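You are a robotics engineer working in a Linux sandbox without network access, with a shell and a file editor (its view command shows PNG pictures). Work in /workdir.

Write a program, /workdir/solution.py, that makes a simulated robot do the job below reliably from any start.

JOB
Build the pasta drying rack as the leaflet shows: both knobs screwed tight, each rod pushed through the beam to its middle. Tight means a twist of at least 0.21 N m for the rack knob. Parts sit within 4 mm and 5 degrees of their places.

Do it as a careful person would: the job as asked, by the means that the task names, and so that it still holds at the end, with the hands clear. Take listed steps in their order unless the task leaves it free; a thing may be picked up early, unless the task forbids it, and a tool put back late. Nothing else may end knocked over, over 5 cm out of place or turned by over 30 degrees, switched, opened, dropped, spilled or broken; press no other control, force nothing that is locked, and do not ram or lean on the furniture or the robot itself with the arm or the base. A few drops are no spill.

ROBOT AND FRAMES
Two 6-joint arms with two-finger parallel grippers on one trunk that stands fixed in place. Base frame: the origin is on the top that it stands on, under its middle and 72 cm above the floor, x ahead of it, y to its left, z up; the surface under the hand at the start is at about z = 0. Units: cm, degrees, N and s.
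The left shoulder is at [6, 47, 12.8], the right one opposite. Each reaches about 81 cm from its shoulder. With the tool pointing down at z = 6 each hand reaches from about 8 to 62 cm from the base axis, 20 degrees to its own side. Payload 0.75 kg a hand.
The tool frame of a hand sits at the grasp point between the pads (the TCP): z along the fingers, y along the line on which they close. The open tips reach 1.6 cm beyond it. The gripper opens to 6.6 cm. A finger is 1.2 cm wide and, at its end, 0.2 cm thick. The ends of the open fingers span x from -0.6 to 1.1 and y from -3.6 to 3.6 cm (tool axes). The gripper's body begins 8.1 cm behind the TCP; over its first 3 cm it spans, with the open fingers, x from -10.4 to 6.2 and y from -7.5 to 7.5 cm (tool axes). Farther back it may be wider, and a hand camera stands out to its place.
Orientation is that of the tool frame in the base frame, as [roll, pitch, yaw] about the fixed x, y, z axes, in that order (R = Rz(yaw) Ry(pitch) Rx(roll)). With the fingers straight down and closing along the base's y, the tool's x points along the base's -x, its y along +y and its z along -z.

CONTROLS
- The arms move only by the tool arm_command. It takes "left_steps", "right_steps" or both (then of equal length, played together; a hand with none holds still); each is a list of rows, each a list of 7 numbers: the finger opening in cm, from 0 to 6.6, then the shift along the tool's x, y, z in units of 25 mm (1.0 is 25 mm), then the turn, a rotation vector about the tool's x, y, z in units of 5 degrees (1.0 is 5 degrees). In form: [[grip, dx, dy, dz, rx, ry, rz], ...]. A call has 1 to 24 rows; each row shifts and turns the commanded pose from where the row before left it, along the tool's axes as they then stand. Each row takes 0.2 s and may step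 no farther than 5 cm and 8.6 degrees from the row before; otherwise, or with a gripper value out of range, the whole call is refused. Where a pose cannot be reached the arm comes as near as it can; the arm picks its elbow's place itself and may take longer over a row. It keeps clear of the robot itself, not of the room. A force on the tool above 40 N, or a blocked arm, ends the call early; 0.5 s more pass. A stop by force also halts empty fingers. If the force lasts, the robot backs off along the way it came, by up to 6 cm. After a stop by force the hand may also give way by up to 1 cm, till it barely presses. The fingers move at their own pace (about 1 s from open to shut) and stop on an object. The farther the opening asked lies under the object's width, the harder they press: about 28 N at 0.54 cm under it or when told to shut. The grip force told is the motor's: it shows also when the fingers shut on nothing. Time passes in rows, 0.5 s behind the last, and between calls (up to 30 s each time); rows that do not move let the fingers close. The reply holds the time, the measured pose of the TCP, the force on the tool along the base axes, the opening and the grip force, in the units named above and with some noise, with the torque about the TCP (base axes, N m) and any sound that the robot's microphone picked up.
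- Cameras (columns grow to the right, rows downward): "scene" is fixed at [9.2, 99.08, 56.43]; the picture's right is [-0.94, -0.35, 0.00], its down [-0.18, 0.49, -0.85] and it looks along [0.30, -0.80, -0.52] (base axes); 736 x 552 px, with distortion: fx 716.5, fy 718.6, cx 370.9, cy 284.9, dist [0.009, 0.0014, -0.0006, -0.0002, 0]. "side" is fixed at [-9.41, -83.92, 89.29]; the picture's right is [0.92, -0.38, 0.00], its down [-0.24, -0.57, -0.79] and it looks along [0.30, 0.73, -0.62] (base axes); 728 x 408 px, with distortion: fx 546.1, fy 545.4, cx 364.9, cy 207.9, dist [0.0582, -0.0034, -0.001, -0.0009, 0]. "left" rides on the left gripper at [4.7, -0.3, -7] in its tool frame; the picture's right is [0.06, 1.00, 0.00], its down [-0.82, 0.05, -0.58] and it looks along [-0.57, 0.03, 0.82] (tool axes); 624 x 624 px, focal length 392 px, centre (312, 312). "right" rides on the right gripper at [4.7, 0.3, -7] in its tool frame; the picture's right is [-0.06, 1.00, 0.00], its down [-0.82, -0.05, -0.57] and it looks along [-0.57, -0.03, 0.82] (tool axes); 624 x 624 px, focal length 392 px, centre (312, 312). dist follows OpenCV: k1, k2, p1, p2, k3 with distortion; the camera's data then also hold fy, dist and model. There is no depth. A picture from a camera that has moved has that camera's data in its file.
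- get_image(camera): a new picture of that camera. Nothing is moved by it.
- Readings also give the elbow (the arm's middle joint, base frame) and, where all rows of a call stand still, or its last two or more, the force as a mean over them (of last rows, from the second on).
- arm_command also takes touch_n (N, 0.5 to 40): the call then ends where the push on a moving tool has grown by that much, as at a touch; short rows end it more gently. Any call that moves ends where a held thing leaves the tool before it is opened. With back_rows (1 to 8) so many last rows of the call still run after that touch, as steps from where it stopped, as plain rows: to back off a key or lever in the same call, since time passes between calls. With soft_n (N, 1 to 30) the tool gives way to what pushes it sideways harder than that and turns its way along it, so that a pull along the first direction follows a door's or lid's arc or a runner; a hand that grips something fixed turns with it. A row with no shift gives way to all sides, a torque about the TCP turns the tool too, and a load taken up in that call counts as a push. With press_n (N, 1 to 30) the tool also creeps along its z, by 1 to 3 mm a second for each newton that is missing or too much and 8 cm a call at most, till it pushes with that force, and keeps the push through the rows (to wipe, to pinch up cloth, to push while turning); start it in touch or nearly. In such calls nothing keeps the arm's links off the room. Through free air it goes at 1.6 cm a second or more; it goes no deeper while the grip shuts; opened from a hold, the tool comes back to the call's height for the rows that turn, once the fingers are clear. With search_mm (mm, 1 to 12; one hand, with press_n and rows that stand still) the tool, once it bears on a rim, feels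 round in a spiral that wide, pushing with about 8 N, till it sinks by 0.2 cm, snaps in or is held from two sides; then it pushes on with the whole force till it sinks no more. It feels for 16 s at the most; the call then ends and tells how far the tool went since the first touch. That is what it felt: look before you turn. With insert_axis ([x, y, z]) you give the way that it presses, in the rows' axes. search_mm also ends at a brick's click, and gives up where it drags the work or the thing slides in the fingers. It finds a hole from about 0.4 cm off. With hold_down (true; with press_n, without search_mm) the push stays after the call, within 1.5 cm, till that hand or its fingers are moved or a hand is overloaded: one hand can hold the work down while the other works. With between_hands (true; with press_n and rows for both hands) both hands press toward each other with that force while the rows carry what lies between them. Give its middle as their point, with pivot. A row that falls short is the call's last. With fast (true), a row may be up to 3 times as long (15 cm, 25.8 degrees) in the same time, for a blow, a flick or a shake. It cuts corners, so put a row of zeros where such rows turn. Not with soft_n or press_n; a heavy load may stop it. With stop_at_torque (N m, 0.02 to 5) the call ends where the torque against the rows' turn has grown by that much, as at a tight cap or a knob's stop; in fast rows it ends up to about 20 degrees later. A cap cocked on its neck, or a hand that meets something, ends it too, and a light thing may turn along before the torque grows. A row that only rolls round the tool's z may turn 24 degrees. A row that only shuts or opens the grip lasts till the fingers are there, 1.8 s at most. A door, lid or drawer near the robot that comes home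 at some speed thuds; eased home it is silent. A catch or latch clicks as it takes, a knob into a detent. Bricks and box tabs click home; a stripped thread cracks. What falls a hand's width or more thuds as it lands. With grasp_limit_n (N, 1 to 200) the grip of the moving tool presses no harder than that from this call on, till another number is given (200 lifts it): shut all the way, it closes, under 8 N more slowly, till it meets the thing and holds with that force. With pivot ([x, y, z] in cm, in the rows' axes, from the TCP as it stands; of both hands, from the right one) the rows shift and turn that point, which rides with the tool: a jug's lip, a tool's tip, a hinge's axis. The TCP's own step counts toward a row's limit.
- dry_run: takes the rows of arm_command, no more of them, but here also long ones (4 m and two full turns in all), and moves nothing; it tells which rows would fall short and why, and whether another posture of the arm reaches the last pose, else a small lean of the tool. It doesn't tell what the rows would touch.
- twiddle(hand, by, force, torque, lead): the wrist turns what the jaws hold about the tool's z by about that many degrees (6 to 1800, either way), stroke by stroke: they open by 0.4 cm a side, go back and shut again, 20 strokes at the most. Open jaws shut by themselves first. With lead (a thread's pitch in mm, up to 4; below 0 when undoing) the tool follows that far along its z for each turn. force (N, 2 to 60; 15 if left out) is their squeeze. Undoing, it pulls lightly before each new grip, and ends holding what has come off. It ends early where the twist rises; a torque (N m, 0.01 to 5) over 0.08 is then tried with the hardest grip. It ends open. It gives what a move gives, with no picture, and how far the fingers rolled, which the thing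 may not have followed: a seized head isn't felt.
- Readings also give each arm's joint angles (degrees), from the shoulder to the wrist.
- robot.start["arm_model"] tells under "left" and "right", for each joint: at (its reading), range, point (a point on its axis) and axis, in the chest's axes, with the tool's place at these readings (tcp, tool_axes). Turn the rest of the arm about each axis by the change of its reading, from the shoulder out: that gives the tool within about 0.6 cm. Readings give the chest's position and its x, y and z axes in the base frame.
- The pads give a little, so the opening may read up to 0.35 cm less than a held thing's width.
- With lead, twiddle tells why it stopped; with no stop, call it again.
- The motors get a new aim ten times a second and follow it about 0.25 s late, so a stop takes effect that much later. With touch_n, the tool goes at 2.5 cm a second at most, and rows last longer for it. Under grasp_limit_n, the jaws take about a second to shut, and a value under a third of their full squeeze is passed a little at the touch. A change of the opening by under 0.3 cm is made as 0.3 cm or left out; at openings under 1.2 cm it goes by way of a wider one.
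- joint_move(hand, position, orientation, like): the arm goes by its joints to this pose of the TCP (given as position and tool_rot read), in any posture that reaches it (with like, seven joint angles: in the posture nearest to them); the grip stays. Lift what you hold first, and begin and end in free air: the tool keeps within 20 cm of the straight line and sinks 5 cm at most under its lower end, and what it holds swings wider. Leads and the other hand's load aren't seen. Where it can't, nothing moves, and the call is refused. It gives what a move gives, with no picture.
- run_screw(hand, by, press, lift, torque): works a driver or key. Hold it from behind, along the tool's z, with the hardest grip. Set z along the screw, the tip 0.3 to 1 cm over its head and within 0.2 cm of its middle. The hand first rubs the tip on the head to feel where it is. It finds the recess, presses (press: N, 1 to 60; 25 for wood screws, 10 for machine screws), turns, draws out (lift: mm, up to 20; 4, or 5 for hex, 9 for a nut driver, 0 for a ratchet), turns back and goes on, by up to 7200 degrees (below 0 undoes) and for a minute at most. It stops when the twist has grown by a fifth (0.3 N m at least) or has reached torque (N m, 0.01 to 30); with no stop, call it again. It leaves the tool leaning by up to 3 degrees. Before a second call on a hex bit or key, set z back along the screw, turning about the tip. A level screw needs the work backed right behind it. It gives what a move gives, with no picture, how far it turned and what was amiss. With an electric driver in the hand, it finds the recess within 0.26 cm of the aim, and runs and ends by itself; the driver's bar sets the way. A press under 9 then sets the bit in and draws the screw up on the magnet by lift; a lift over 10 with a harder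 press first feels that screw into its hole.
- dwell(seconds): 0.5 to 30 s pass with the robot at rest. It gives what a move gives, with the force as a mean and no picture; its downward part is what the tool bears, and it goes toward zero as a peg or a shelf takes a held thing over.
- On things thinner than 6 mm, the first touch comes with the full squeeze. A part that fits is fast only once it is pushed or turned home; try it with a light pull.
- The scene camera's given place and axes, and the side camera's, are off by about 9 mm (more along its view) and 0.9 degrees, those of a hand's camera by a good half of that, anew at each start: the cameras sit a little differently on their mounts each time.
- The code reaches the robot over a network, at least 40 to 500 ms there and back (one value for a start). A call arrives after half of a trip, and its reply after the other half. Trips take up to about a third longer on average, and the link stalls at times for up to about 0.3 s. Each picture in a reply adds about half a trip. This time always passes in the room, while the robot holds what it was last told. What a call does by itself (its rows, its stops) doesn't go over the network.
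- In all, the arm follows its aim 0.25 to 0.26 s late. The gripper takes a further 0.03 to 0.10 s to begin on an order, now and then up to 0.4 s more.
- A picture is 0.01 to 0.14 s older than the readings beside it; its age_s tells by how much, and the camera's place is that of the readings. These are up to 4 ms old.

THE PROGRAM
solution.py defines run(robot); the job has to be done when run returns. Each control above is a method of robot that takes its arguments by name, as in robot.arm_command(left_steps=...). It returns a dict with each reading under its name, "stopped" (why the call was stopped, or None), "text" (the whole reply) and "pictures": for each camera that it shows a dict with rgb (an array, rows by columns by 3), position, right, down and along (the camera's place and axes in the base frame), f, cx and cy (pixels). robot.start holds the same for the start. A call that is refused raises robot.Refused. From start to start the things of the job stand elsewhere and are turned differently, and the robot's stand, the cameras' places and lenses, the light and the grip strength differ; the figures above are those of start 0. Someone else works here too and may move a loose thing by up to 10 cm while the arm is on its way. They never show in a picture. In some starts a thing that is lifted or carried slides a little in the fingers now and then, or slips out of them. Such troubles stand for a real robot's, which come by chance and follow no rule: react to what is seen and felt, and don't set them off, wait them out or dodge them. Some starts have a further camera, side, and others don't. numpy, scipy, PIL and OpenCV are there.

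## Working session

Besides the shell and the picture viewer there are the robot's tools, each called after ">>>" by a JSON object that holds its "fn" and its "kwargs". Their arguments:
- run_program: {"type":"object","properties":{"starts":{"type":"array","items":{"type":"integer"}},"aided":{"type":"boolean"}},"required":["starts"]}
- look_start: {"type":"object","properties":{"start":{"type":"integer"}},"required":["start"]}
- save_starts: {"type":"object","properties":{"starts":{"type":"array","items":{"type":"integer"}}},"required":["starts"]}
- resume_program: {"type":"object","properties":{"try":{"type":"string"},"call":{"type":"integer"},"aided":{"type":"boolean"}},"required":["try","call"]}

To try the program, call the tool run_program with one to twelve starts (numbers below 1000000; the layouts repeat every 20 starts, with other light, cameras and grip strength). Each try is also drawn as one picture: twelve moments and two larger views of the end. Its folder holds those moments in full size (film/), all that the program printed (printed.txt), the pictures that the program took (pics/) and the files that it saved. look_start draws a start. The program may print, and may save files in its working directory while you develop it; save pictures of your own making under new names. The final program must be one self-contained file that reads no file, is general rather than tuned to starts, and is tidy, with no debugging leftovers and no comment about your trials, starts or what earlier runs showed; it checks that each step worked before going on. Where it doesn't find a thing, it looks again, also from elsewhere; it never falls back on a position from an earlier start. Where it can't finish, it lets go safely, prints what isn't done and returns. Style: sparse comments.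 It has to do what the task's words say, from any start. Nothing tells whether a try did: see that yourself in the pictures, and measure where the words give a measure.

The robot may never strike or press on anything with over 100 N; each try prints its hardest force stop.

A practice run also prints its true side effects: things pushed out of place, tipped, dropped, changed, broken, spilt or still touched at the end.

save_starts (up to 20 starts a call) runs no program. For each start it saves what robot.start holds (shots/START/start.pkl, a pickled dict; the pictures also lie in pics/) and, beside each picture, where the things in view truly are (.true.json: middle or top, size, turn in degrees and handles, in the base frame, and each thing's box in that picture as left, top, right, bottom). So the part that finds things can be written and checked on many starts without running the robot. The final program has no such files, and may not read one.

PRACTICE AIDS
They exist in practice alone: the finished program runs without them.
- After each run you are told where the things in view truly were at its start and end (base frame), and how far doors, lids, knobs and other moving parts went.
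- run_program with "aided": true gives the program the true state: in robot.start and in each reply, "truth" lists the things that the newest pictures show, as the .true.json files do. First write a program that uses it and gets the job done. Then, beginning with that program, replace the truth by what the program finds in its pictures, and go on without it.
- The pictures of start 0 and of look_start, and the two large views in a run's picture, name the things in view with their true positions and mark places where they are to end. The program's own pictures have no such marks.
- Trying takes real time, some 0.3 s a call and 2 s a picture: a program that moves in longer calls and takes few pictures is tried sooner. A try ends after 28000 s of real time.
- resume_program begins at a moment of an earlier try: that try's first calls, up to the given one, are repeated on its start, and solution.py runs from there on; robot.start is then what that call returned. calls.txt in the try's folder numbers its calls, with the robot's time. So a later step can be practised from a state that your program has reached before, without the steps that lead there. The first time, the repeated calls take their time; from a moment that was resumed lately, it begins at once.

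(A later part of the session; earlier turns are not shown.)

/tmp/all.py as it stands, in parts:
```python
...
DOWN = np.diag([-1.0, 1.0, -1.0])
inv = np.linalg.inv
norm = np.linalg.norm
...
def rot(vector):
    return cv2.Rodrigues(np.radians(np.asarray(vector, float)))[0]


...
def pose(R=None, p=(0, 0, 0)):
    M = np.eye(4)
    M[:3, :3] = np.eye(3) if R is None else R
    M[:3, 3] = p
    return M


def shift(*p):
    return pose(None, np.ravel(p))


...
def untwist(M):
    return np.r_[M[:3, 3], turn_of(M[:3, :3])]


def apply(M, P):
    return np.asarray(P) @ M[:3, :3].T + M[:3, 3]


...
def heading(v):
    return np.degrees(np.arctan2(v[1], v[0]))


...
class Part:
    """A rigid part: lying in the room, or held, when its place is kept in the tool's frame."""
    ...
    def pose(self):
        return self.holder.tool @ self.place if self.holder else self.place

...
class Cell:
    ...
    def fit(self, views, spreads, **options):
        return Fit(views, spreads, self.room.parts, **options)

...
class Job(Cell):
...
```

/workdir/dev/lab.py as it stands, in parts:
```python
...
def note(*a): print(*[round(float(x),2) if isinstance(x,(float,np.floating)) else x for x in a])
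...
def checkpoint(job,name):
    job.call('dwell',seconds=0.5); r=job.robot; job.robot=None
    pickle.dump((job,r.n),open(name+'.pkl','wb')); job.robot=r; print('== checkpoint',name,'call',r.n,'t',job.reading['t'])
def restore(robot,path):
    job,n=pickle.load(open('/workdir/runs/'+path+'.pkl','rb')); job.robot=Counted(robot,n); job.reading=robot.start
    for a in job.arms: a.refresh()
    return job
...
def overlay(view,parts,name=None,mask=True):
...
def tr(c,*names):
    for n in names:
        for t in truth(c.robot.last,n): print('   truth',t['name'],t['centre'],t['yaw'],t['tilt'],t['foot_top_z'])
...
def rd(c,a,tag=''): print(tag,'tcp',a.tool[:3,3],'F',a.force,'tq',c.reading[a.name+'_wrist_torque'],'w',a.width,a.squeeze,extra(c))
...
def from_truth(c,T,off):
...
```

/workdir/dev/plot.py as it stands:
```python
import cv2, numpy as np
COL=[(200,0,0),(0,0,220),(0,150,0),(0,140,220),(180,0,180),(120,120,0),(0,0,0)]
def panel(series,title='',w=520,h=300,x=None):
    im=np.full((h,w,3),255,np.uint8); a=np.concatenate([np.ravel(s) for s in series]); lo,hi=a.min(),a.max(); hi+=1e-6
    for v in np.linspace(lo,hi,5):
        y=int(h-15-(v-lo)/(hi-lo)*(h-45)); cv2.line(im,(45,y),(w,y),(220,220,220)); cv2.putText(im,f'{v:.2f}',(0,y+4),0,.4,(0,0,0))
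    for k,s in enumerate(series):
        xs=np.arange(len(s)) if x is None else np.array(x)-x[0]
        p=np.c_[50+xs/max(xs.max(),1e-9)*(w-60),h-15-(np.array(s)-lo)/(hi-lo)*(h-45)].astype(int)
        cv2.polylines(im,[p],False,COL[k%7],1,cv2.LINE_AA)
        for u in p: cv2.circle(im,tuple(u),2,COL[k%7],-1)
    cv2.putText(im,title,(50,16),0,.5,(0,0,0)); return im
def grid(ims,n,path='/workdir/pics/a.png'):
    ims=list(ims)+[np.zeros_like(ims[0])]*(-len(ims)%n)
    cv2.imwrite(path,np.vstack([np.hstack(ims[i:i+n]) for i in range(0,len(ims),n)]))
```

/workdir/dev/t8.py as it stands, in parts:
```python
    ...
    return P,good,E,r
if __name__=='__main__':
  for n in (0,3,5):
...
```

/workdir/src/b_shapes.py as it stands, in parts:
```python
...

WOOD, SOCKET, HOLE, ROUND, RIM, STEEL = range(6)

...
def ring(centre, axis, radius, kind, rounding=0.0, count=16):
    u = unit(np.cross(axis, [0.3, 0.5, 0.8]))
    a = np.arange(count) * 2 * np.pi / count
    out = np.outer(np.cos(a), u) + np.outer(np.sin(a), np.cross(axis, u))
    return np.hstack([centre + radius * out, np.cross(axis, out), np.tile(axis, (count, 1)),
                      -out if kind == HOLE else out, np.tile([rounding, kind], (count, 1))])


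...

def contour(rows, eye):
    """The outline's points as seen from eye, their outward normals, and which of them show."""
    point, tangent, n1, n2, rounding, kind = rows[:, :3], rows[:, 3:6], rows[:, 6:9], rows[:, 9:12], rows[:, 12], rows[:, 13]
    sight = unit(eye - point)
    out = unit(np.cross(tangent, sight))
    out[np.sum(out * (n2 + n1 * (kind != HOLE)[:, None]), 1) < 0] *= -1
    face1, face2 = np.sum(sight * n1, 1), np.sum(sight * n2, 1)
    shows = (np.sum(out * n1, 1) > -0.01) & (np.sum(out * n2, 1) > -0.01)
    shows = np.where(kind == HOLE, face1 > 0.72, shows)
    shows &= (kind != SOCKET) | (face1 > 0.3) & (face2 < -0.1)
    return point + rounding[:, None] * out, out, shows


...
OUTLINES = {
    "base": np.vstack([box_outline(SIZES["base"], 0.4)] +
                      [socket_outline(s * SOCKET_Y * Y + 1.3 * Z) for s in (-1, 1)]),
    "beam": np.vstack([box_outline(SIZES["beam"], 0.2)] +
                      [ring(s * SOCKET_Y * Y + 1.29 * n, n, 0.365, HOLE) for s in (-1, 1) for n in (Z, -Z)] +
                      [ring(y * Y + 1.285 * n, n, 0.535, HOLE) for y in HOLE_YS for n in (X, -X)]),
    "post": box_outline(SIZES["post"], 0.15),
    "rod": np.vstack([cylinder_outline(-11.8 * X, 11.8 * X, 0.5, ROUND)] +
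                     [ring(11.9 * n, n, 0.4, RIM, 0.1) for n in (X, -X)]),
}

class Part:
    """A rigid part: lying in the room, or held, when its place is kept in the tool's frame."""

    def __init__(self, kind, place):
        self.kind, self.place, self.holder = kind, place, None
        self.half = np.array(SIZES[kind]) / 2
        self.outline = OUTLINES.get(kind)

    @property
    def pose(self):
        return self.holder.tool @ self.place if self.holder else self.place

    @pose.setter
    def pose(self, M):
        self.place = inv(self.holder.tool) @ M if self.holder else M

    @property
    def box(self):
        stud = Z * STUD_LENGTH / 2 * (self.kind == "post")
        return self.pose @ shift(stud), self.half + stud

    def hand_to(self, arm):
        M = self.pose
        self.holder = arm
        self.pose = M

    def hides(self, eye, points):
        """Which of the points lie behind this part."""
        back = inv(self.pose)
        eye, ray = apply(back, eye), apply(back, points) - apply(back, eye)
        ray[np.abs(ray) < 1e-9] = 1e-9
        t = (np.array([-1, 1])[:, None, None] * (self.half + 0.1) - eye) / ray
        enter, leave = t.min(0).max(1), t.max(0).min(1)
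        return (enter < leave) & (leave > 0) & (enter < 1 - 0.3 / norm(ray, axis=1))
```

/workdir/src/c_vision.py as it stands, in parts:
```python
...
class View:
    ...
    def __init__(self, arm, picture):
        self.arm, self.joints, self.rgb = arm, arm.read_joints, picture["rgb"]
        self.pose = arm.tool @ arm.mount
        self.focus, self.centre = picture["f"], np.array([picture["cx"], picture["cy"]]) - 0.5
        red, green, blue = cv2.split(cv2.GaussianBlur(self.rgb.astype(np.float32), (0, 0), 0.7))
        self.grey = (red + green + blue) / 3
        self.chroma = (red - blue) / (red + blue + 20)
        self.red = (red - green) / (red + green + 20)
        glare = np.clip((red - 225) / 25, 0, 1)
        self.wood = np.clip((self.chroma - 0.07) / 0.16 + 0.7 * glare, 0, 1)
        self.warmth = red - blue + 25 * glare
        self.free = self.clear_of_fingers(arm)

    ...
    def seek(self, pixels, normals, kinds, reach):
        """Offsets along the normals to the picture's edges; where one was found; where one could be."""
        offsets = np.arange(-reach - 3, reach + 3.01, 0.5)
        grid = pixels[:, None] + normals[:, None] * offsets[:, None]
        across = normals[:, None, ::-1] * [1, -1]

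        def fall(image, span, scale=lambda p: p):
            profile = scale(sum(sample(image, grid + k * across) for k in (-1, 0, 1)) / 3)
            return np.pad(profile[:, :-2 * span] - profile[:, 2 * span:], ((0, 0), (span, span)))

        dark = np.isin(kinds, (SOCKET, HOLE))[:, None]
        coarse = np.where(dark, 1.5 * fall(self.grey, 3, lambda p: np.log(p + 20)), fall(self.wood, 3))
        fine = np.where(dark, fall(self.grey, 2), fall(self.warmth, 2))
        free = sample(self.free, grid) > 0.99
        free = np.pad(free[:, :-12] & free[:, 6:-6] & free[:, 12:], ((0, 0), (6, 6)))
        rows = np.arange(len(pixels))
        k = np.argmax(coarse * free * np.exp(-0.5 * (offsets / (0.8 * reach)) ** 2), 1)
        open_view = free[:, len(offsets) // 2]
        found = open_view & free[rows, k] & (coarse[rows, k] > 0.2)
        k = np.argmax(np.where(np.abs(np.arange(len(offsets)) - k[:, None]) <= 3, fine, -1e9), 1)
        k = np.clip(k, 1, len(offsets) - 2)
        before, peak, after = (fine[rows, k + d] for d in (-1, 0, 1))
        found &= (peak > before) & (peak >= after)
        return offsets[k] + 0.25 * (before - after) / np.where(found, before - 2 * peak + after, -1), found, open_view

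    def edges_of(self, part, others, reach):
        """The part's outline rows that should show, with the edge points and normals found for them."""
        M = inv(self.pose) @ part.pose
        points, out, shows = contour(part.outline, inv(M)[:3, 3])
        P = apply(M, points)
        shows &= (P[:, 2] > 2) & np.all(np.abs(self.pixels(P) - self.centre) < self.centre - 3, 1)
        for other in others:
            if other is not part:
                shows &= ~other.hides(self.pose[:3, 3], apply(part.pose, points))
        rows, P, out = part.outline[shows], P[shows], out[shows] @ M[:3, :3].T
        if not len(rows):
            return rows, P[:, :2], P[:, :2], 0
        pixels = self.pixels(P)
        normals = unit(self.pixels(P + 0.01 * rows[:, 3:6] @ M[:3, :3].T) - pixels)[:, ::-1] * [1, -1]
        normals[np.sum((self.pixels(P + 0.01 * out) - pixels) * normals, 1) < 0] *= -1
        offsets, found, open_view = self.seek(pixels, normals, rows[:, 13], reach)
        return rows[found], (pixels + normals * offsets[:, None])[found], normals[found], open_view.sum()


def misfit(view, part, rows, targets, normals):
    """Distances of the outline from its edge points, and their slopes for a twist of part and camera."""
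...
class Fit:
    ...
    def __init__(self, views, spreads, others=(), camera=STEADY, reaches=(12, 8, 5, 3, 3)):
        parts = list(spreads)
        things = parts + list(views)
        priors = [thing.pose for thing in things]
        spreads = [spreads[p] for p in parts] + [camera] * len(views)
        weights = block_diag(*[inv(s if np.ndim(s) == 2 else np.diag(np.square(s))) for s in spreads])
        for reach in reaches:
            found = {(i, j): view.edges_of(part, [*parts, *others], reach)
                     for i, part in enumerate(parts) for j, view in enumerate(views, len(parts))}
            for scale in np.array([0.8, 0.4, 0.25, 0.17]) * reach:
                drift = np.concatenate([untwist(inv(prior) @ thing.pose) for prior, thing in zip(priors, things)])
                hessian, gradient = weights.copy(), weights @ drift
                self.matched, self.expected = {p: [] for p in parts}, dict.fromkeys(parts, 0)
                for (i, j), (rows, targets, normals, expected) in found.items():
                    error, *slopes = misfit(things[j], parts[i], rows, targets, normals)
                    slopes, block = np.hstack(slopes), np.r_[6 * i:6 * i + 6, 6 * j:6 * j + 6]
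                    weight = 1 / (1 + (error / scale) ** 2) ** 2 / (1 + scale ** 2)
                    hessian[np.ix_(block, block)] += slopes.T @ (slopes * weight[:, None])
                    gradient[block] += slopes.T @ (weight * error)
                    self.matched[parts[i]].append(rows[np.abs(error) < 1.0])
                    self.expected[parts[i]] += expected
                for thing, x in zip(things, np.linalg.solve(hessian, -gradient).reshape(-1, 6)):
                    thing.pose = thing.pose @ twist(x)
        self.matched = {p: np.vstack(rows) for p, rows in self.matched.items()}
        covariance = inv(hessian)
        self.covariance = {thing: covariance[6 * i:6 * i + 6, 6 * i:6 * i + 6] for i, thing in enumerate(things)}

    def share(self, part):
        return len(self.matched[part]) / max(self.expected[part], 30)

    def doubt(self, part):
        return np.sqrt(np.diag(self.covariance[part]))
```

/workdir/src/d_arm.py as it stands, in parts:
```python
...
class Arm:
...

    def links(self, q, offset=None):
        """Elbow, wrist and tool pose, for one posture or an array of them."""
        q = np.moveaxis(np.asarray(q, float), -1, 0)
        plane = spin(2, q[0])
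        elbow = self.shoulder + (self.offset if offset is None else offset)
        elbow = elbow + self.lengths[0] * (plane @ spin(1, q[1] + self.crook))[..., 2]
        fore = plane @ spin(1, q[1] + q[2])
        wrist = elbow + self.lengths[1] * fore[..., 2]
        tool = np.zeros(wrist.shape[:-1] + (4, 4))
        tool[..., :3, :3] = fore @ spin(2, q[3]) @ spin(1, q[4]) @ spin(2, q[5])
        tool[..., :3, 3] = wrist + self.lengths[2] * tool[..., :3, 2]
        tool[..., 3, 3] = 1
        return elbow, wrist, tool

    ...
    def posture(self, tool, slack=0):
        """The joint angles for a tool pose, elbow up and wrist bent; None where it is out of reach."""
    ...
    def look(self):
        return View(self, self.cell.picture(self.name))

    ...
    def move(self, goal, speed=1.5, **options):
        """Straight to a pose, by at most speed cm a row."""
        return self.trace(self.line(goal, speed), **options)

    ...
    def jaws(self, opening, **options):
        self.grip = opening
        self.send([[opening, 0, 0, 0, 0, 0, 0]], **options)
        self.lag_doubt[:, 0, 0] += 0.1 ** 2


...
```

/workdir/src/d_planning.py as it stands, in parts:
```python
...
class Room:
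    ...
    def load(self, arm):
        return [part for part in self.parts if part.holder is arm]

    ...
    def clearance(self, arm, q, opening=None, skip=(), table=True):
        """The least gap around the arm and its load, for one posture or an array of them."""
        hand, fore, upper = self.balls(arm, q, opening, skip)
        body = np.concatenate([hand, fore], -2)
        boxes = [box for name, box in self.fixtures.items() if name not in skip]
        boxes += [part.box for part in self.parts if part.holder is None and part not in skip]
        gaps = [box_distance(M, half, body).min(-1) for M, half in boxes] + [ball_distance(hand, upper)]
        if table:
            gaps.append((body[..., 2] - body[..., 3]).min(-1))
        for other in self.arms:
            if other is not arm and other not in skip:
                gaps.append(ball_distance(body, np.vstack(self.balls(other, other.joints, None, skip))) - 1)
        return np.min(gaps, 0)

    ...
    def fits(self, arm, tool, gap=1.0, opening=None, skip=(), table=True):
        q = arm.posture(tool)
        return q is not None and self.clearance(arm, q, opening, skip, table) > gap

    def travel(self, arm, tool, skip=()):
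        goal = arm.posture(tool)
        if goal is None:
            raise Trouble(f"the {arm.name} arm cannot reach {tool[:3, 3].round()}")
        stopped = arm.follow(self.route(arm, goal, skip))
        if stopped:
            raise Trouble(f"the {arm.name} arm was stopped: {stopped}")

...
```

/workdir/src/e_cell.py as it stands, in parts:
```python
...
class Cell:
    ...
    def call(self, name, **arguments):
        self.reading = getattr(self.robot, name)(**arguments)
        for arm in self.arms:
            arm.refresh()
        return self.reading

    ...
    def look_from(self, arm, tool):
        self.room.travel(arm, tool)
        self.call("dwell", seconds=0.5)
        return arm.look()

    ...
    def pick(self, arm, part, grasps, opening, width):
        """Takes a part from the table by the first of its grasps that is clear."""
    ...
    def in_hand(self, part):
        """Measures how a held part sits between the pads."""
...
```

View /workdir/pics/a.png

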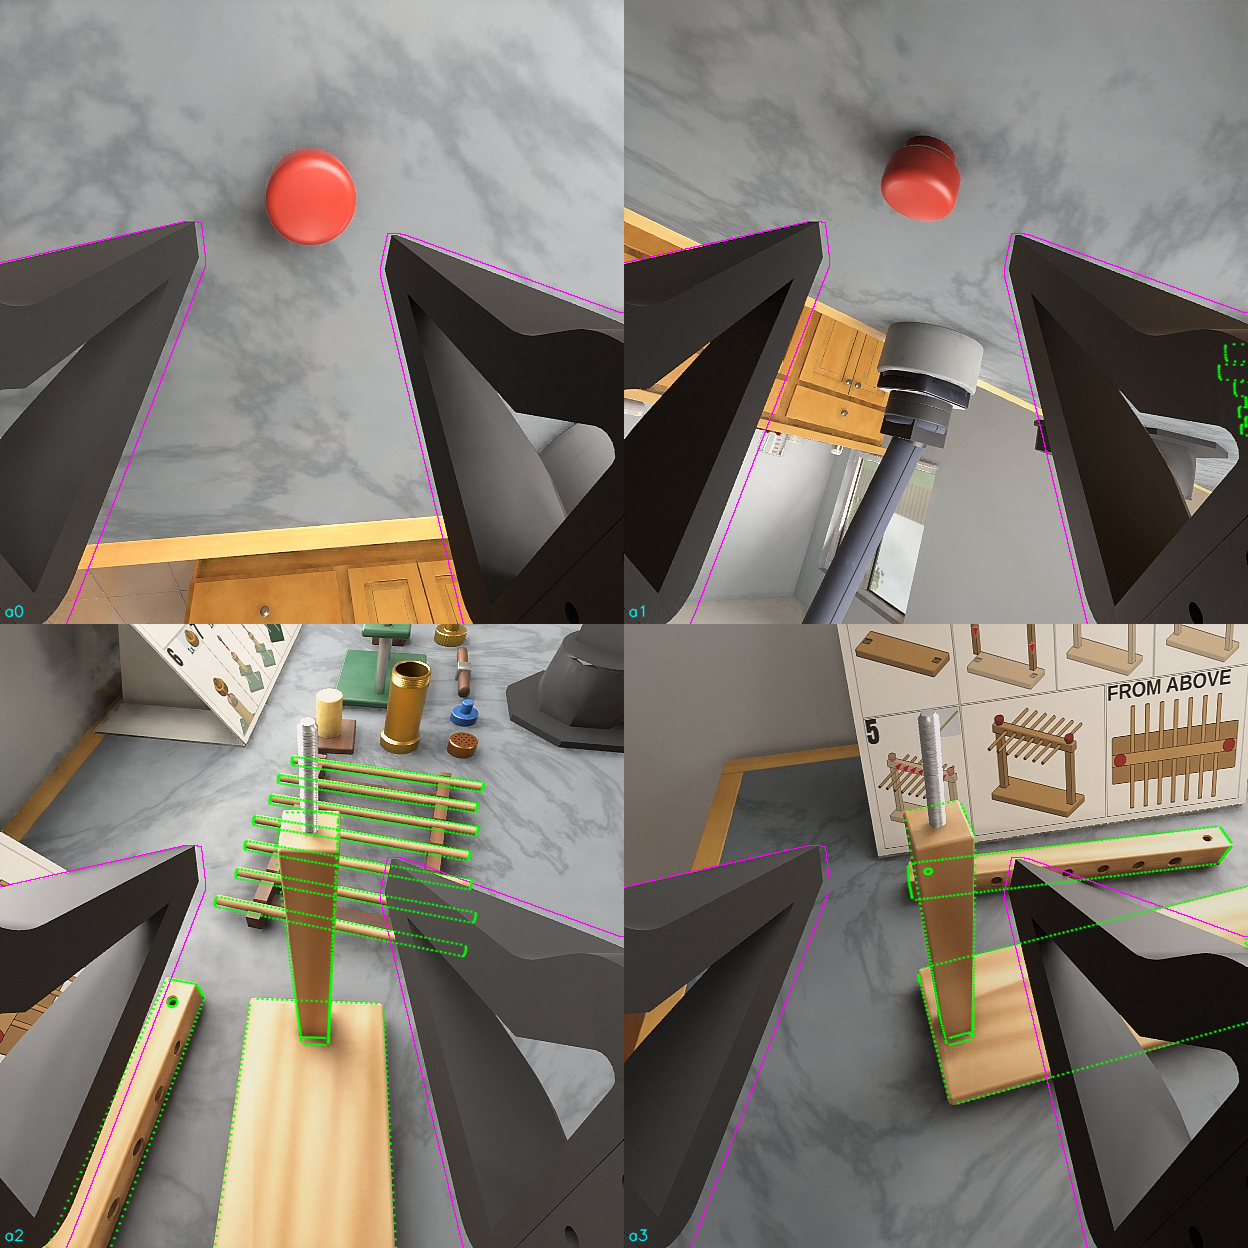

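View /workdir/start0/pics/000_scene.png

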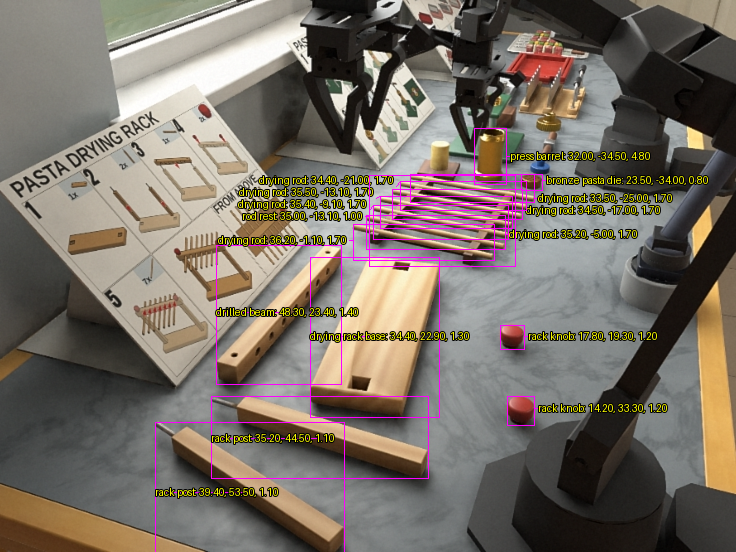

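```bash
cd /workdir; cat > dev/t13.py <<'E'
import sys; sys.path.insert(0,'/workdir/dev')
from lab import *
from plot import grid
ims=[]
for k,(cx,cy) in enumerate([(311,197),(297,178),(309,150),(308,150)]):
    P,rgb=pickle.load(open(f'/workdir/runs/020_start0/v{k}.pkl','rb'))
    print(P)
    ims.append(cv2.resize(rgb[cy-70:cy+70,cx-70:cx+70,::-1],(560,560),interpolation=cv2.INTER_CUBIC))
grid(ims,2)
E
python dev/t13.py; python - <<'E'
import json
print(json.load(open('/workdir/shots/0/pics/000_scene.true.json')))
E
```

```text
[[-0.01 -0.84 -0.55 22.72]
 [-1.    0.05 -0.06 20.22]
 [ 0.08  0.55 -0.83 14.57]
 [ 0.    0.    0.    1.  ]]
[[ 0.71 -0.09 -0.7  29.4 ]
 [-0.67 -0.39 -0.63 26.68]
 [-0.22  0.92 -0.34 11.  ]
 [ 0.    0.    0.    1.  ]]
[[-0.98 -0.14  0.11 34.84]
 [-0.18  0.83 -0.53 19.78]
 [-0.02 -0.54 -0.84 32.51]
 [ 0.    0.    0.    1.  ]]
[[-0.11 -0.83  0.55 22.29]
 [-0.99  0.13  0.   37.43]
 [-0.07 -0.54 -0.84 32.21]
 [ 0.    0.    0.    1.  ]]
{'time_s': 0.0, 'things': [{'name': 'drying rack base', 'centre': [34.4, 22.9, 1.3], 'size': [32.0, 11.0, 2.6], 'yaw': -83.0, 'tilt': 0, 'foot_top_z': [0.0, 2.6], 'box': [310, 257, 439, 417]}, {'name': 'drilled beam', 'centre': [48.3, 23.4, 1.4], 'size': [32.0, 2.8, 2.8], 'yaw': -91.0, 'tilt': 0, 'foot_top_z': [0.0, 2.8], 'box': [216, 245, 341, 384]}, {'name': 'rack post', 'centre': [39.4, 53.5, 1.1], 'size': [2.2, 2.2, 25.9], 'yaw': -108.0, 'tilt': 90, 'foot_top_z': [0.0, 2.2], 'box': [155, 422, 344, 558]}, {'name': 'rack post', 'centre': [35.2, 44.5, 1.1], 'size': [2.2, 2.2, 25.9], 'yaw': -93.0, 'tilt': 90, 'foot_top_z': [0.0, 2.2], 'box': [211, 396, 428, 478]}, {'name': 'drying rod', 'centre': [36.2, -1.1, 1.7], 'size': [1.0, 24.0, 1.0], 'yaw': -94.0, 'tilt': 11, 'foot_top_z': [1.1, 2.3], 'box': [353, 224, 494, 260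]}, {'name': 'drying rod', 'centre': [35.2, -5.0, 1.7], 'size': [1.0, 24.0, 1.0], 'yaw': -94.0, 'tilt': 11, 'foot_top_z': [1.1, 2.3], 'box': [366, 215, 505, 249]}, {'name': 'drying rod', 'centre': [35.4, -9.1, 1.7], 'size': [1.0, 24.0, 1.0], 'yaw': -94.0, 'tilt': 11, 'foot_top_z': [1.1, 2.3], 'box': [373, 205, 508, 239]}, {'name': 'drying rod', 'centre': [35.5, -13.1, 1.7], 'size': [1.0, 24.0, 1.0], 'yaw': -94.0, 'tilt': 11, 'foot_top_z': [1.1, 2.3], 'box': [380, 196, 512, 228]}, {'name': 'drying rod', 'centre': [34.5, -17.0, 1.7], 'size': [1.0, 24.0, 1.0], 'yaw': -94.0, 'tilt': 11, 'foot_top_z': [1.1, 2.3], 'box': [392, 189, 522, 219]}, {'name': 'drying rod', 'centre': [34.4, -21.0, 1.7], 'size': [1.0, 24.0, 1.0], 'yaw': -94.0, 'tilt': 11, 'foot_top_z': [1.1, 2.3], 'box': [400, 181, 526, 210]}, {'name': 'drying rod', 'centre': [33.5, -25.0, 1.7], 'size': [1.0, 24.0, 1.0], 'yaw': -94.0, 'tilt': 11, 'foot_top_z': [1.1, 2.3], 'box': [410, 174, 534, 202]}, {'name': 'rack knob', 'centre': [17.8, 19.3, 1.2], 'size': [3.0, 3.0, 2.4], 'yaw': 52.0, 'tilt': 0, 'foot_top_z': [0.0, 2.4], 'box': [500, 325, 524, 349]}, {'name': 'rack knob', 'centre': [14.2, 33.3, 1.2], 'size': [3.0, 3.0, 2.4], 'yaw': 30.0, 'tilt': 0, 'foot_top_z': [0.0, 2.4], 'box': [507, 396, 534, 425]}, {'name': 'rod rest', 'centre': [35.0, -13.1, 1.0], 'size': [27.0, 17.4, 1.9], 'yaw': -94.0, 'tilt': 0, 'foot_top_z': [0.0, 1.9], 'box': [369, 175, 515, 266]}, {'name': 'press barrel', 'centre': [32.0, -34.5, 4.8], 'size': [5.4, 5.4, 9.5], 'yaw': -90.0, 'tilt': 0, 'foot_top_z': [0.0, 9.5], 'box': [474, 128, 506, 184]}, {'name': 'bronze pasta die', 'centre': [23.5, -34.0, 0.8], 'size': [3.8, 3.8, 1.6], 'yaw': 0.0, 'tilt': 0, 'foot_top_z': [0.0, 1.6], 'box': [521, 174, 542, 190]}]}
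```

View /workdir/pics/a.png

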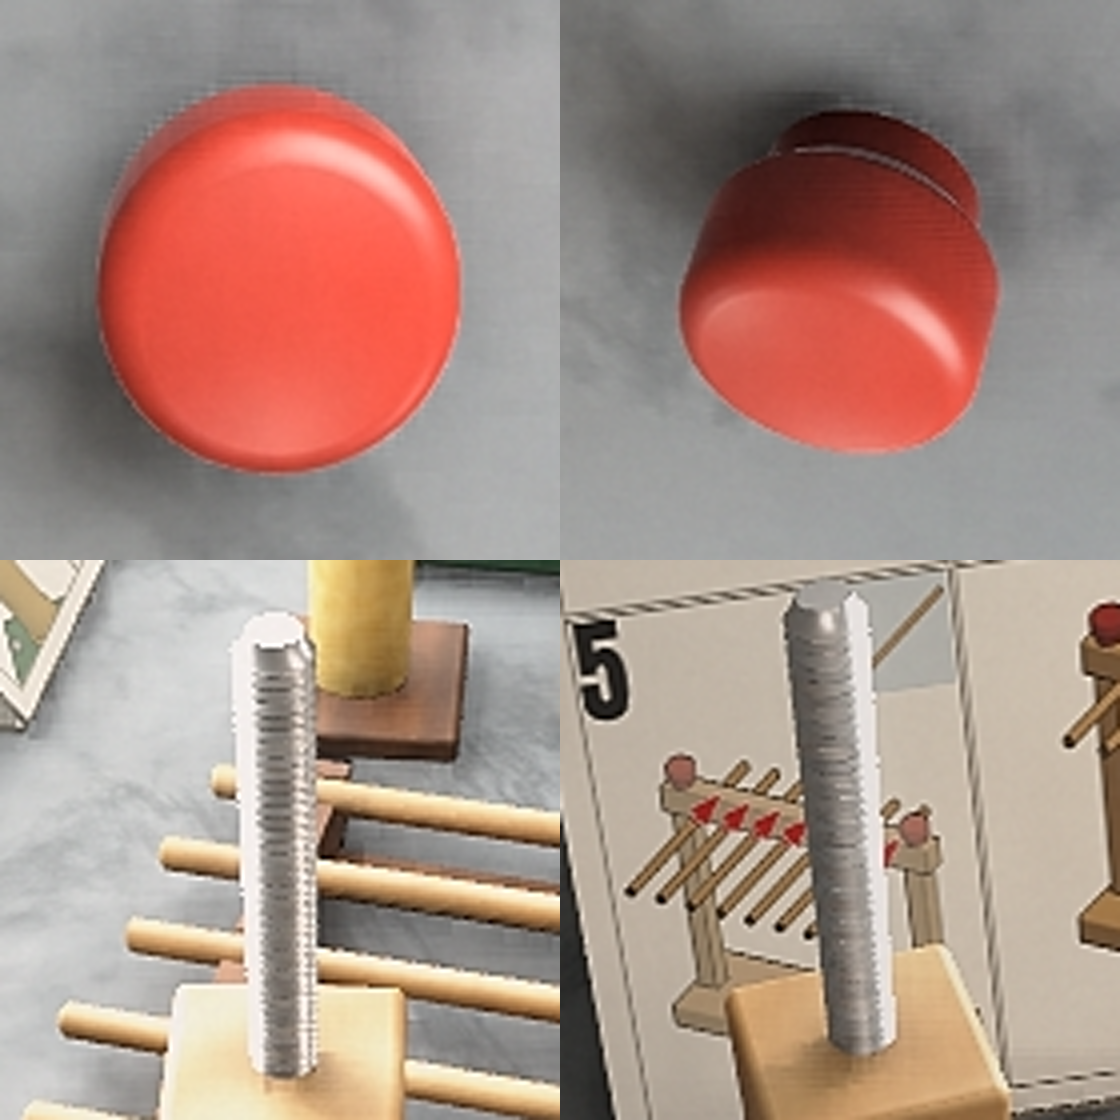

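```bash
cd /workdir; cat dev/plot.py; cat > dev/lay.py <<'E'
import sys,json; sys.path.insert(0,'/workdir/dev')
from lab import *
from plot import grid
def things(s):
    T={}
    for f in glob.glob(f'/workdir/shots/{s}/pics/*.true.json'):
        for t in json.load(open(f))['things']: T[(t['name'],tuple(t['centre']))]=t
    return list(T.values())
class Fake:
    def __init__(s,n): s.start=pickle.load(open(f'/workdir/shots/{n}/start.pkl','rb'))
def world(s):
    c=Job(Fake(s)); T=things(s)
    b=[t for t in T if t['name']=='drying rack base'][0]
    c.base=Part('base',pose(rot(Z*((b['yaw']+180)%180-90)),b['centre']))
    from_truth(c,T,np.zeros(3)); return c,T
if __name__=='__main__':
    ims=[]
    for s in range(20):
        im=np.full((200,390,3),255,np.uint8); f=lambda p:(int((72-p[1])*3),int((62-p[0])*3))
        for t in things(s):
            R=rot(Z*t['yaw']); sz=np.array(t['size'],float)
            if t['name']=='rack post': sz=np.array([2.2,25.9,2])
            P=[np.array(t['centre'])+R@(sz/2*[a,b,0]) for a,b in((1,1),(1,-1),(-1,-1),(-1,1))]
            cv2.polylines(im,[np.array([f(p) for p in P])],1,(0,0,255) if 'knob' in t['name'] else (0,0,0),1,cv2.LINE_AA)
        c,_=world(s)
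        for a in c.arms: cv2.circle(im,f(a.shoulder),12,(255,0,0)); 
        cv2.circle(im,f(c.left.shoulder),45*3,(255,150,0)); cv2.putText(im,str(s),(4,14),0,.5,(0,0,0)); cv2.rectangle(im,(0,0),(389,199),(128,128,128))
        ims.append(im)
        if s<4: print(c.left.lengths,c.left.shoulder,c.left.crook,c.left.limits.tolist())
    grid(ims,4)
E
python dev/lay.py
```

```text
import cv2, numpy as np
COL=[(200,0,0),(0,0,220),(0,150,0),(0,140,220),(180,0,180),(120,120,0),(0,0,0)]
def panel(series,title='',w=520,h=300,x=None):
    im=np.full((h,w,3),255,np.uint8); a=np.concatenate([np.ravel(s) for s in series]); lo,hi=a.min(),a.max(); hi+=1e-6
    for v in np.linspace(lo,hi,5):
        y=int(h-15-(v-lo)/(hi-lo)*(h-45)); cv2.line(im,(45,y),(w,y),(220,220,220)); cv2.putText(im,f'{v:.2f}',(0,y+4),0,.4,(0,0,0))
    for k,s in enumerate(series):
        xs=np.arange(len(s)) if x is None else np.array(x)-x[0]
        p=np.c_[50+xs/max(xs.max(),1e-9)*(w-60),h-15-(np.array(s)-lo)/(hi-lo)*(h-45)].astype(int)
        cv2.polylines(im,[p],False,COL[k%7],1,cv2.LINE_AA)
        for u in p: cv2.circle(im,tuple(u),2,COL[k%7],-1)
    cv2.putText(im,title,(50,16),0,.5,(0,0,0)); return im
def grid(ims,n,path='/workdir/pics/a.png'):
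    ims=list(ims)+[np.zeros_like(ims[0])]*(-len(ims)%n)
    cv2.imwrite(path,np.vstack([np.hstack(ims[i:i+n]) for i in range(0,len(ims),n)]))
[30.58 30.01 19.97] [ 6.   46.99 12.8 ] 11.221259597241735 [[-175.0, 175.0], [-104.0, 70.0], [2.0, 178.0], [-175.0, 175.0], [-105.0, 126.0], [-175.0, 175.0]]
[30.59 30.   19.98] [ 6.01 46.98 12.8 ] 11.221842097329427 [[-175.0, 175.0], [-104.0, 70.0], [2.0, 178.0], [-175.0, 175.0], [-105.0, 126.0], [-175.0, 175.0]]
[30.59 30.   19.97] [ 6.  47.  12.8] 11.232668829585174 [[-175.0, 175.0], [-104.0, 70.0], [2.0, 178.0], [-175.0, 175.0], [-105.0, 126.0], [-175.0, 175.0]]
[30.59 30.   19.98] [ 6.02 47.   12.79] 11.232815167925457 [[-175.0, 175.0], [-104.0, 70.0], [2.0, 178.0], [-175.0, 175.0], [-105.0, 126.0], [-175.0, 175.0]]
```

View /workdir/pics/a.png

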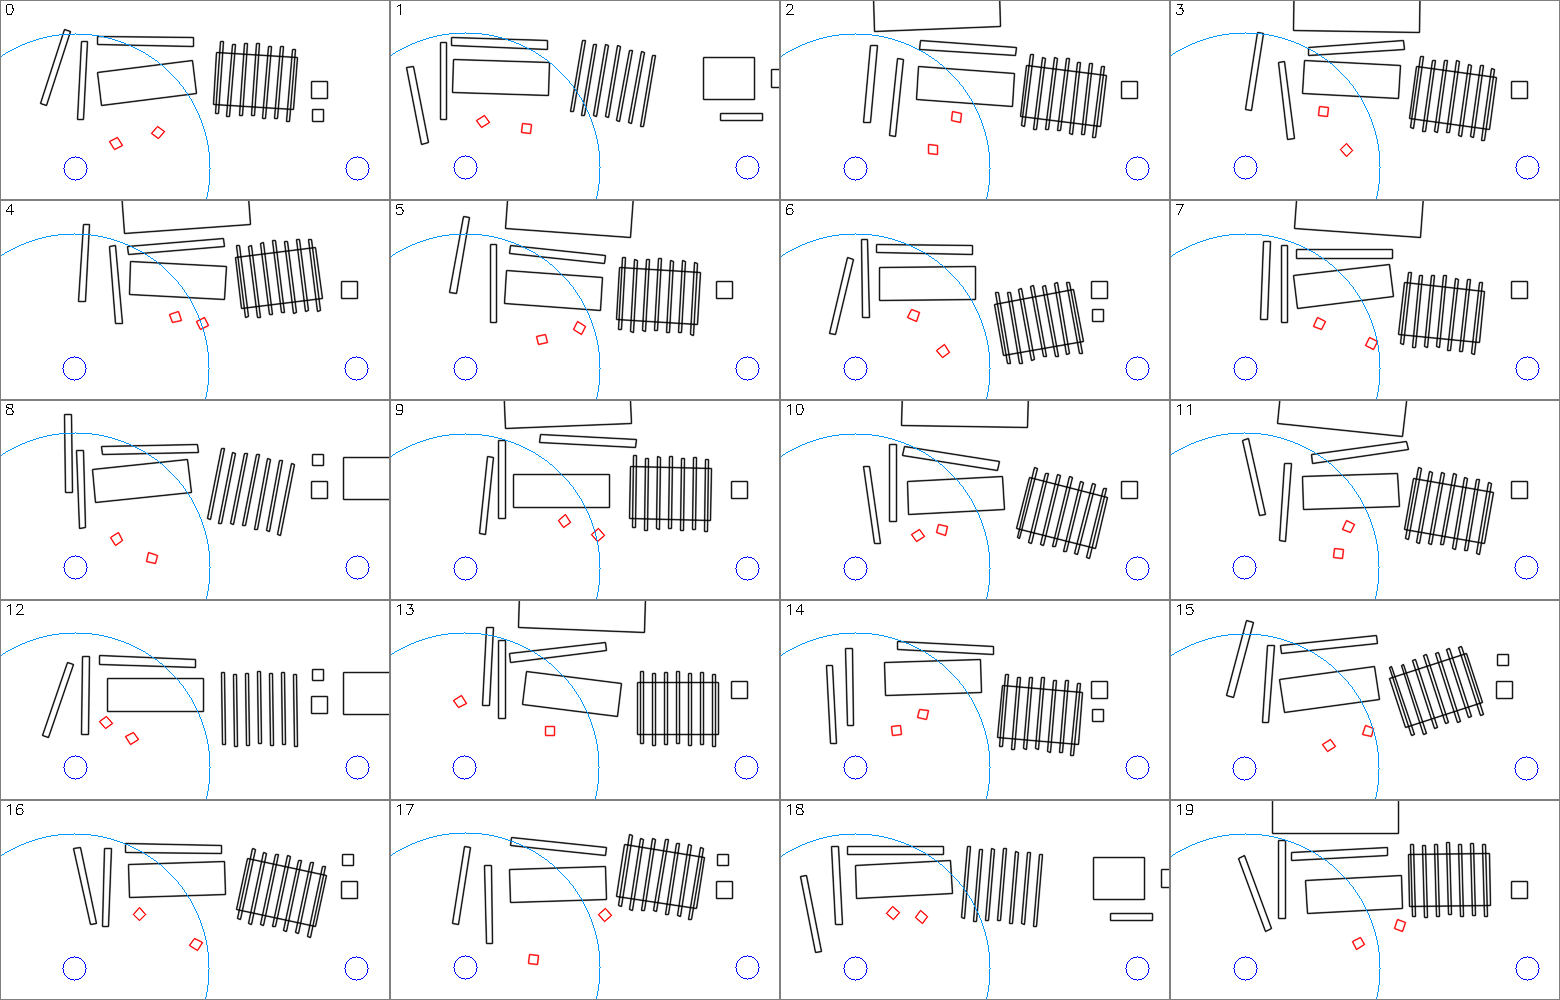

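```bash
cd /workdir; python - <<'E'
import re
def sub(f,a,b,n=1):
    s=open(f).read(); assert a in s,(f,a); open(f,'w').write(s.replace(a,b) if n==0 else s.replace(a,b,n))
f='src/b_shapes.py'
sub(f,'WOOD, SOCKET, HOLE, ROUND, RIM, STEEL = range(6)','WOOD, SOCKET, HOLE, RED = range(4)')
sub(f,'''0.5, ROUND)] +
                     [ring(11.9 * n, n, 0.4, RIM, 0.1) for n in (X, -X)]),
''','''0.5, WOOD)] +
                     [ring(11.9 * n, n, 0.4, WOOD, 0.1) for n in (X, -X)]),
    "knob": np.vstack([ring(0.9 * Z, Z, 1.2, RED, 0.3, 48), ring(-0.35 * Z, -Z, 1.45, RED, 0.05, 48)]),
''')
sub(f,'''"""A rigid part: lying in the room, or held, when its place is kept in the tool's frame."""''','''"""A rigid part. Its place is kept in the frame of its holder: an arm, the base, or none."""''')
sub(f,'self.holder.tool @ self.place','self.holder.pose @ self.place')
sub(f,'inv(self.holder.tool) @ M','inv(self.holder.pose) @ M')
sub(f,'''    def hand_to(self, arm):
        M = self.pose
        self.holder = arm
''','''    def hand_to(self, holder):
        M = self.pose
        self.holder = holder
''')
sub(f,'''    def hides(self, eye, points):
        """Which of the points lie behind this part."""
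''','''    def lines_up(self, eye, points):
        """Which of the points are seen behind this part, and which against it."""
''')
sub(f,'''        return (enter < leave) & (leave > 0) & (enter < 1 - 0.3 / norm(ray, axis=1))
''','''        hit, nearer = (enter < leave) & (leave > 0), enter < 1 - 0.3 / norm(ray, axis=1)
        return hit & nearer, hit & ~nearer
''')
sub(f,'''def contour(rows, eye):''','''def placed(M, rows):
    return np.hstack([apply(M, rows[:, :3]), rows[:, 3:12] @ np.kron(np.eye(3), M[:3, :3].T), rows[:, 12:]])


def contour(rows, eye):''')
f='src/c_vision.py'
sub(f,'''        dark = np.isin(kinds, (SOCKET, HOLE))[:, None]
        coarse = np.where(dark, 1.5 * fall(self.grey, 3, lambda p: np.log(p + 20)), fall(self.wood, 3))
        fine = np.where(dark, fall(self.grey, 2), fall(self.warmth, 2))
''','''        which = [kinds[:, None] == WOOD, kinds[:, None] == RED]
        coarse = np.select(which, [fall(self.wood, 3), 2.5 * fall(self.red, 3)],
                           1.5 * fall(self.grey, 3, lambda p: np.log(p + 20)))
        fine = np.select(which, [fall(self.warmth, 2), fall(self.blush, 2)], fall(self.grey, 2))
''')
sub(f,'''        self.warmth = red - blue + 25 * glare
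''','''        self.warmth, self.blush = red - blue + 25 * glare, red - 2 * green + blue
''')
sub(f,'''                shows &= ~other.hides(self.pose[:3, 3], apply(part.pose, points))
''','''                behind, against = other.lines_up(self.pose[:3, 3], apply(part.pose, points))
                shows &= ~behind & ~(against & (part.outline[:, 13] == WOOD) & (other.kind != "rod"))
''')
sub(f,'''        for reach in reaches:
            found = {(i, j): view.edges_of(part, [*parts, *others], reach)
                     for i, part in enumerate(parts) for j, view in enumerate(views, len(parts))}
''','''        others = list(dict.fromkeys([*parts, *others]))
        members = [(i, member) for i, part in enumerate(parts) for member in others
                   if member is part or member.holder is part and member not in parts]
        for reach in reaches:
            found = [(i, j, member, *view.edges_of(member, others, reach))
                     for i, member in members for j, view in enumerate(views, len(parts))]
''')
sub(f,'''                self.matched, self.expected = {p: [] for p in parts}, dict.fromkeys(parts, 0)
                for (i, j), (rows, targets, normals, expected) in found.items():
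                    error, *slopes = misfit(things[j], parts[i], rows, targets, normals)
''','''                self.matched, self.expected = {p: [] for p in others}, dict.fromkeys(others, 0)
                for i, j, member, rows, targets, normals, expected in found:
                    error, *slopes = misfit(things[j], parts[i], placed(inv(parts[i].pose) @ member.pose, rows), targets, normals)
''')
sub(f,'''                    self.matched[parts[i]].append(rows[np.abs(error) < 1.0])
                    self.expected[parts[i]] += expected
''','''                    self.matched[member].append(rows[np.abs(error) < 1.0])
                    self.expected[member] += expected
''')
sub(f,'for p, rows in self.matched.items()}','for p, rows in self.matched.items() if rows}')
sub(f,'''        self.pose = arm.tool @ arm.mount
''','''        self.pose = arm.tool @ arm.mount
        self.carried = {}
''') if 0 else None
f='src/d_arm.py'
sub(f,'''    def links(self, q, offset=None):''','''    @property
    def pose(self):
        return self.tool

    def links(self, q, offset=None):''')
f='src/d_planning.py'
sub(f,'if part.holder is None and part not in skip]','if part.holder not in self.arms and part not in skip]')
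E
cat > solution.py <<'E'
import sys; sys.path.insert(0,'/workdir/dev')
from lab import *
def run(robot):
    c=restore(robot,'020_start0/posts'); L,R=c.arms; room=c.room; base=c.base
    for p in room.parts: p.outline=OUTLINES[p.kind]
    for p in c.posts: p.hand_to(base)
    rack=[base]+c.posts
    post=c.posts[1]
    def grasp(turn,B): return B@pose(rot(turn*Z)@rot(-58*Y)@rot(180*Z)@DOWN,(0,14,6.2))
    goal=base.pose@shift(0,8,0)
    L.jaws(5.0)
    for turn in (-90,0,90):
        g=grasp(turn,base.pose)
        if room.fits(L,g,0.3,skip=[post]) and room.fits(L,g@shift(-5*Z),0.5) and L.posture(grasp(turn,goal)) is not None: break
    note('turn',turn)
    v=c.look_from(L,g@shift(-5*Z)); b0=base.pose
    f=c.fit([v],{base:(.5,.5,.2,.2,.2,2)}); note('fit',[(p.kind,round(f.share(p),2)) for p in rack],untwist(inv(b0)@base.pose)); overlay(v,room.parts,'a0.png')
    g=grasp(turn,base.pose)
    L.move(g,0.8,rest=1); L.jaws(0); rd(c,L,'grip')
    base.hand_to(L)
    for k in range(2):
        L.move(goal@shift(0,4*k-4,0)@inv(base.place),0.4,free=False); rd(c,L,'drag')
    base.hand_to(None); note(base.pose[:3,3],heading(base.pose[:3,0]))
    L.jaws(5.0); L.move(L.tool@shift(-5*Z),rest=2)
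    v=L.look(); b0=base.pose; tr(c,'base','post')
    f=c.fit([v],{base:(.5,.5,.2,.2,.2,2)}); note('fit',[(p.kind,round(f.share(p),2)) for p in rack],untwist(inv(b0)@base.pose)); overlay(v,room.parts,'a1.png')
    checkpoint(c,'slid')
    beam=c.beam
    def grasps(beam):
        for lean in (20,14,8):
            yield pose(rot(heading(-beam.pose[:3,1])*Z)@rot(-lean*Y)@DOWN,(*beam.pose[:2,3],2.1))
    c.pick(L,beam,grasps,5.5,2.73); rd(c,L,'beam'); p0=beam.place
    v=L.look(); overlay(v,room.parts,'a2.png'); tr(c,'beam')
    L.move(shift(8*Z)@L.tool)
    def holding(*o): return base.pose@shift(o)@shift(0,0,26.4+1.4-1.3)@inv(beam.place)
    room.travel(L,holding(-4,0,2))
    c.call('dwell',seconds=.5)
    f=c.in_hand(beam); note('in hand',f.share(beam),untwist(inv(p0)@beam.place),f.doubt(beam))
    vs=[]
    for k,o in enumerate([(-4,0,2),(-4,20,2),(4,20,2),(4,0,2)]):
        L.move(holding(*o),2,rest=2); v=L.look(); vs.append(v); overlay(v,room.parts,f'b{k}.png'); tr(c,'beam'); note('  model',beam.pose[:3,3]-[.9,.07,0],heading(beam.pose[:3,1]))
    b0=base.pose
    f=c.fit(vs,{base:(.5,.5,.2,.2,.2,2)}); note('fit',[(p.kind,round(f.share(p),2)) for p in rack],untwist(inv(b0)@base.pose))
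    pickle.dump(vs[0].rgb,open('x.pkl','wb'))
    L.move(holding(0,0,1),0.5,rest=2)
    checkpoint(c,'hover')
    for z in (.4,0,-.3,-.6,-1,-1.5):
        L.move(holding(0,0,z),0.1,free=z>0); note(z,untwist(inv(base.pose@shift(0,0,26.5))@beam.pose),L.force)
    v=L.look(); overlay(v,room.parts,'a3.png'); tr(c,'beam','post')
E
```

```text
(no output)
```

>>> {"fn": "resume_program", "kwargs": {"try": "020_start0", "call": 70, "aided": true}}

```text
start 0: the program crashed; ended at 154 s after 17 calls; force stops 0; side effects: none; picture: runs/021_start0/film.png
truly, at the start (base frame, cm): drying rack base middle [34.4, 22.9, 1.3], turned -83.0 degrees; drilled beam middle [48.3, 23.4, 1.4], turned -91.0 degrees; rack post middle [39.4, 53.5, 1.1], turned -108.0 degrees; rack post middle [35.2, 44.5, 1.1], turned -93.0 degrees; drying rod middle [36.2, -1.1, 1.7], turned -94.0 degrees; drying rod middle [35.2, -5.0, 1.7], turned -94.0 degrees; drying rod middle [35.4, -9.1, 1.7], turned -94.0 degrees; drying rod middle [35.5, -13.1, 1.7], turned -94.0 degrees; drying rod middle [34.5, -17.0, 1.7], turned -94.0 degrees; drying rod middle [34.4, -21.0, 1.7], turned -94.0 degrees; drying rod middle [33.5, -25.0, 1.7], turned -94.0 degrees; rack knob middle [17.8, 19.3, 1.2], turned 52.0 degrees; rack knob middle [14.2, 33.3, 1.2], turned 30.0 degrees; rod rest middle [35.0, -13.1, 1.0], turned -94.0 degrees; press barrel middle [32.0, -34.5, 4.8], turned -90.0 degrees; bronze pasta die middle [23.5, -34.0, 0.8], turned 0.0 degrees
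truly, at the end (base frame, cm): drying rack base middle [33.3, 30.1, 1.3], turned -83.0 degrees; drilled beam middle [48.4, 23.4, 1.4], turned -92.0 degrees; rack post middle [31.6, 44.0, 13.5], turned -173.0 degrees; rack post middle [35.1, 16.2, 13.5], turned -83.0 degrees; drying rod middle [36.2, -1.1, 1.7], turned -94.0 degrees; drying rod middle [35.2, -5.0, 1.7], turned -94.0 degrees; drying rod middle [35.4, -9.1, 1.7], turned -94.0 degrees; drying rod middle [35.5, -13.1, 1.7], turned -94.0 degrees; drying rod middle [34.5, -17.0, 1.7], turned -94.0 degrees; drying rod middle [34.4, -21.0, 1.7], turned -94.0 degrees; drying rod middle [33.5, -25.0, 1.7], turned -94.0 degrees; rack knob middle [17.8, 19.3, 1.2], turned 52.0 degrees; rack knob middle [14.2, 33.3, 1.2], turned 30.0 degrees; drying rack leaflet middle [65.9, 21.9, 11.8], turned -89.0 degrees; press barrel middle [32.0, -34.5, 4.8], turned -90.0 degrees; bronze pasta die middle [23.5, -34.0, 0.8], turned 0.0 degrees
turn -90
fit [('base', np.float64(0.98)), ('post', 0.0), ('post', 0.0)] [-0.05 -0.01 -0.02 -0.02 -0.01 -0.18]
grip tcp [33.44 36.76  7.31] F [-0.5  0.1  2.8] tq [-0.06, -0.02, -0.05] w 2.1 28.2 []
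drag tcp [32.9  40.39  7.4 ] F [-1.8 -4.1 -1.1] tq [0.05, -0.01, 0.22] w 2.1 28.1 []
drag tcp [32.39 44.14  7.38] F [-2.7 -6.1  0.6] tq [0.14, 0.02, 0.17] w 2.1 28.0 []
[34.04 30.28  1.44] 6.65
   truth drying rack base [33.3, 30.1, 1.3] -83.0 0 [0.0, 2.6]
   truth rack post [31.6, 44.0, 13.5] -173.0 0 [0.5, 26.4]
   truth rack post [35.1, 16.2, 13.5] -83.0 0 [0.5, 26.4]
fit [('base', np.float64(1.0)), ('post', 0.0), ('post', 0.0)] [ 0.11 -0.12 -0.14  0.07 -0.02  0.55]
== checkpoint slid call 82 t 144.5
Traceback (most recent call last):
  File "solution.py", line 32, in run
    c.pick(L,beam,grasps,5.5,2.73); rd(c,L,'beam'); p0=beam.place
    ~~~~~~^^^^^^^^^^^^^^^^^^^^^^^^
  File "/tmp/all.py", line 750, in pick
    grasp = choose()
  File "/tmp/all.py", line 744, in choose
    raise Trouble(f"no grip on the {part.kind}")
lab.Trouble: no grip on the beam
```

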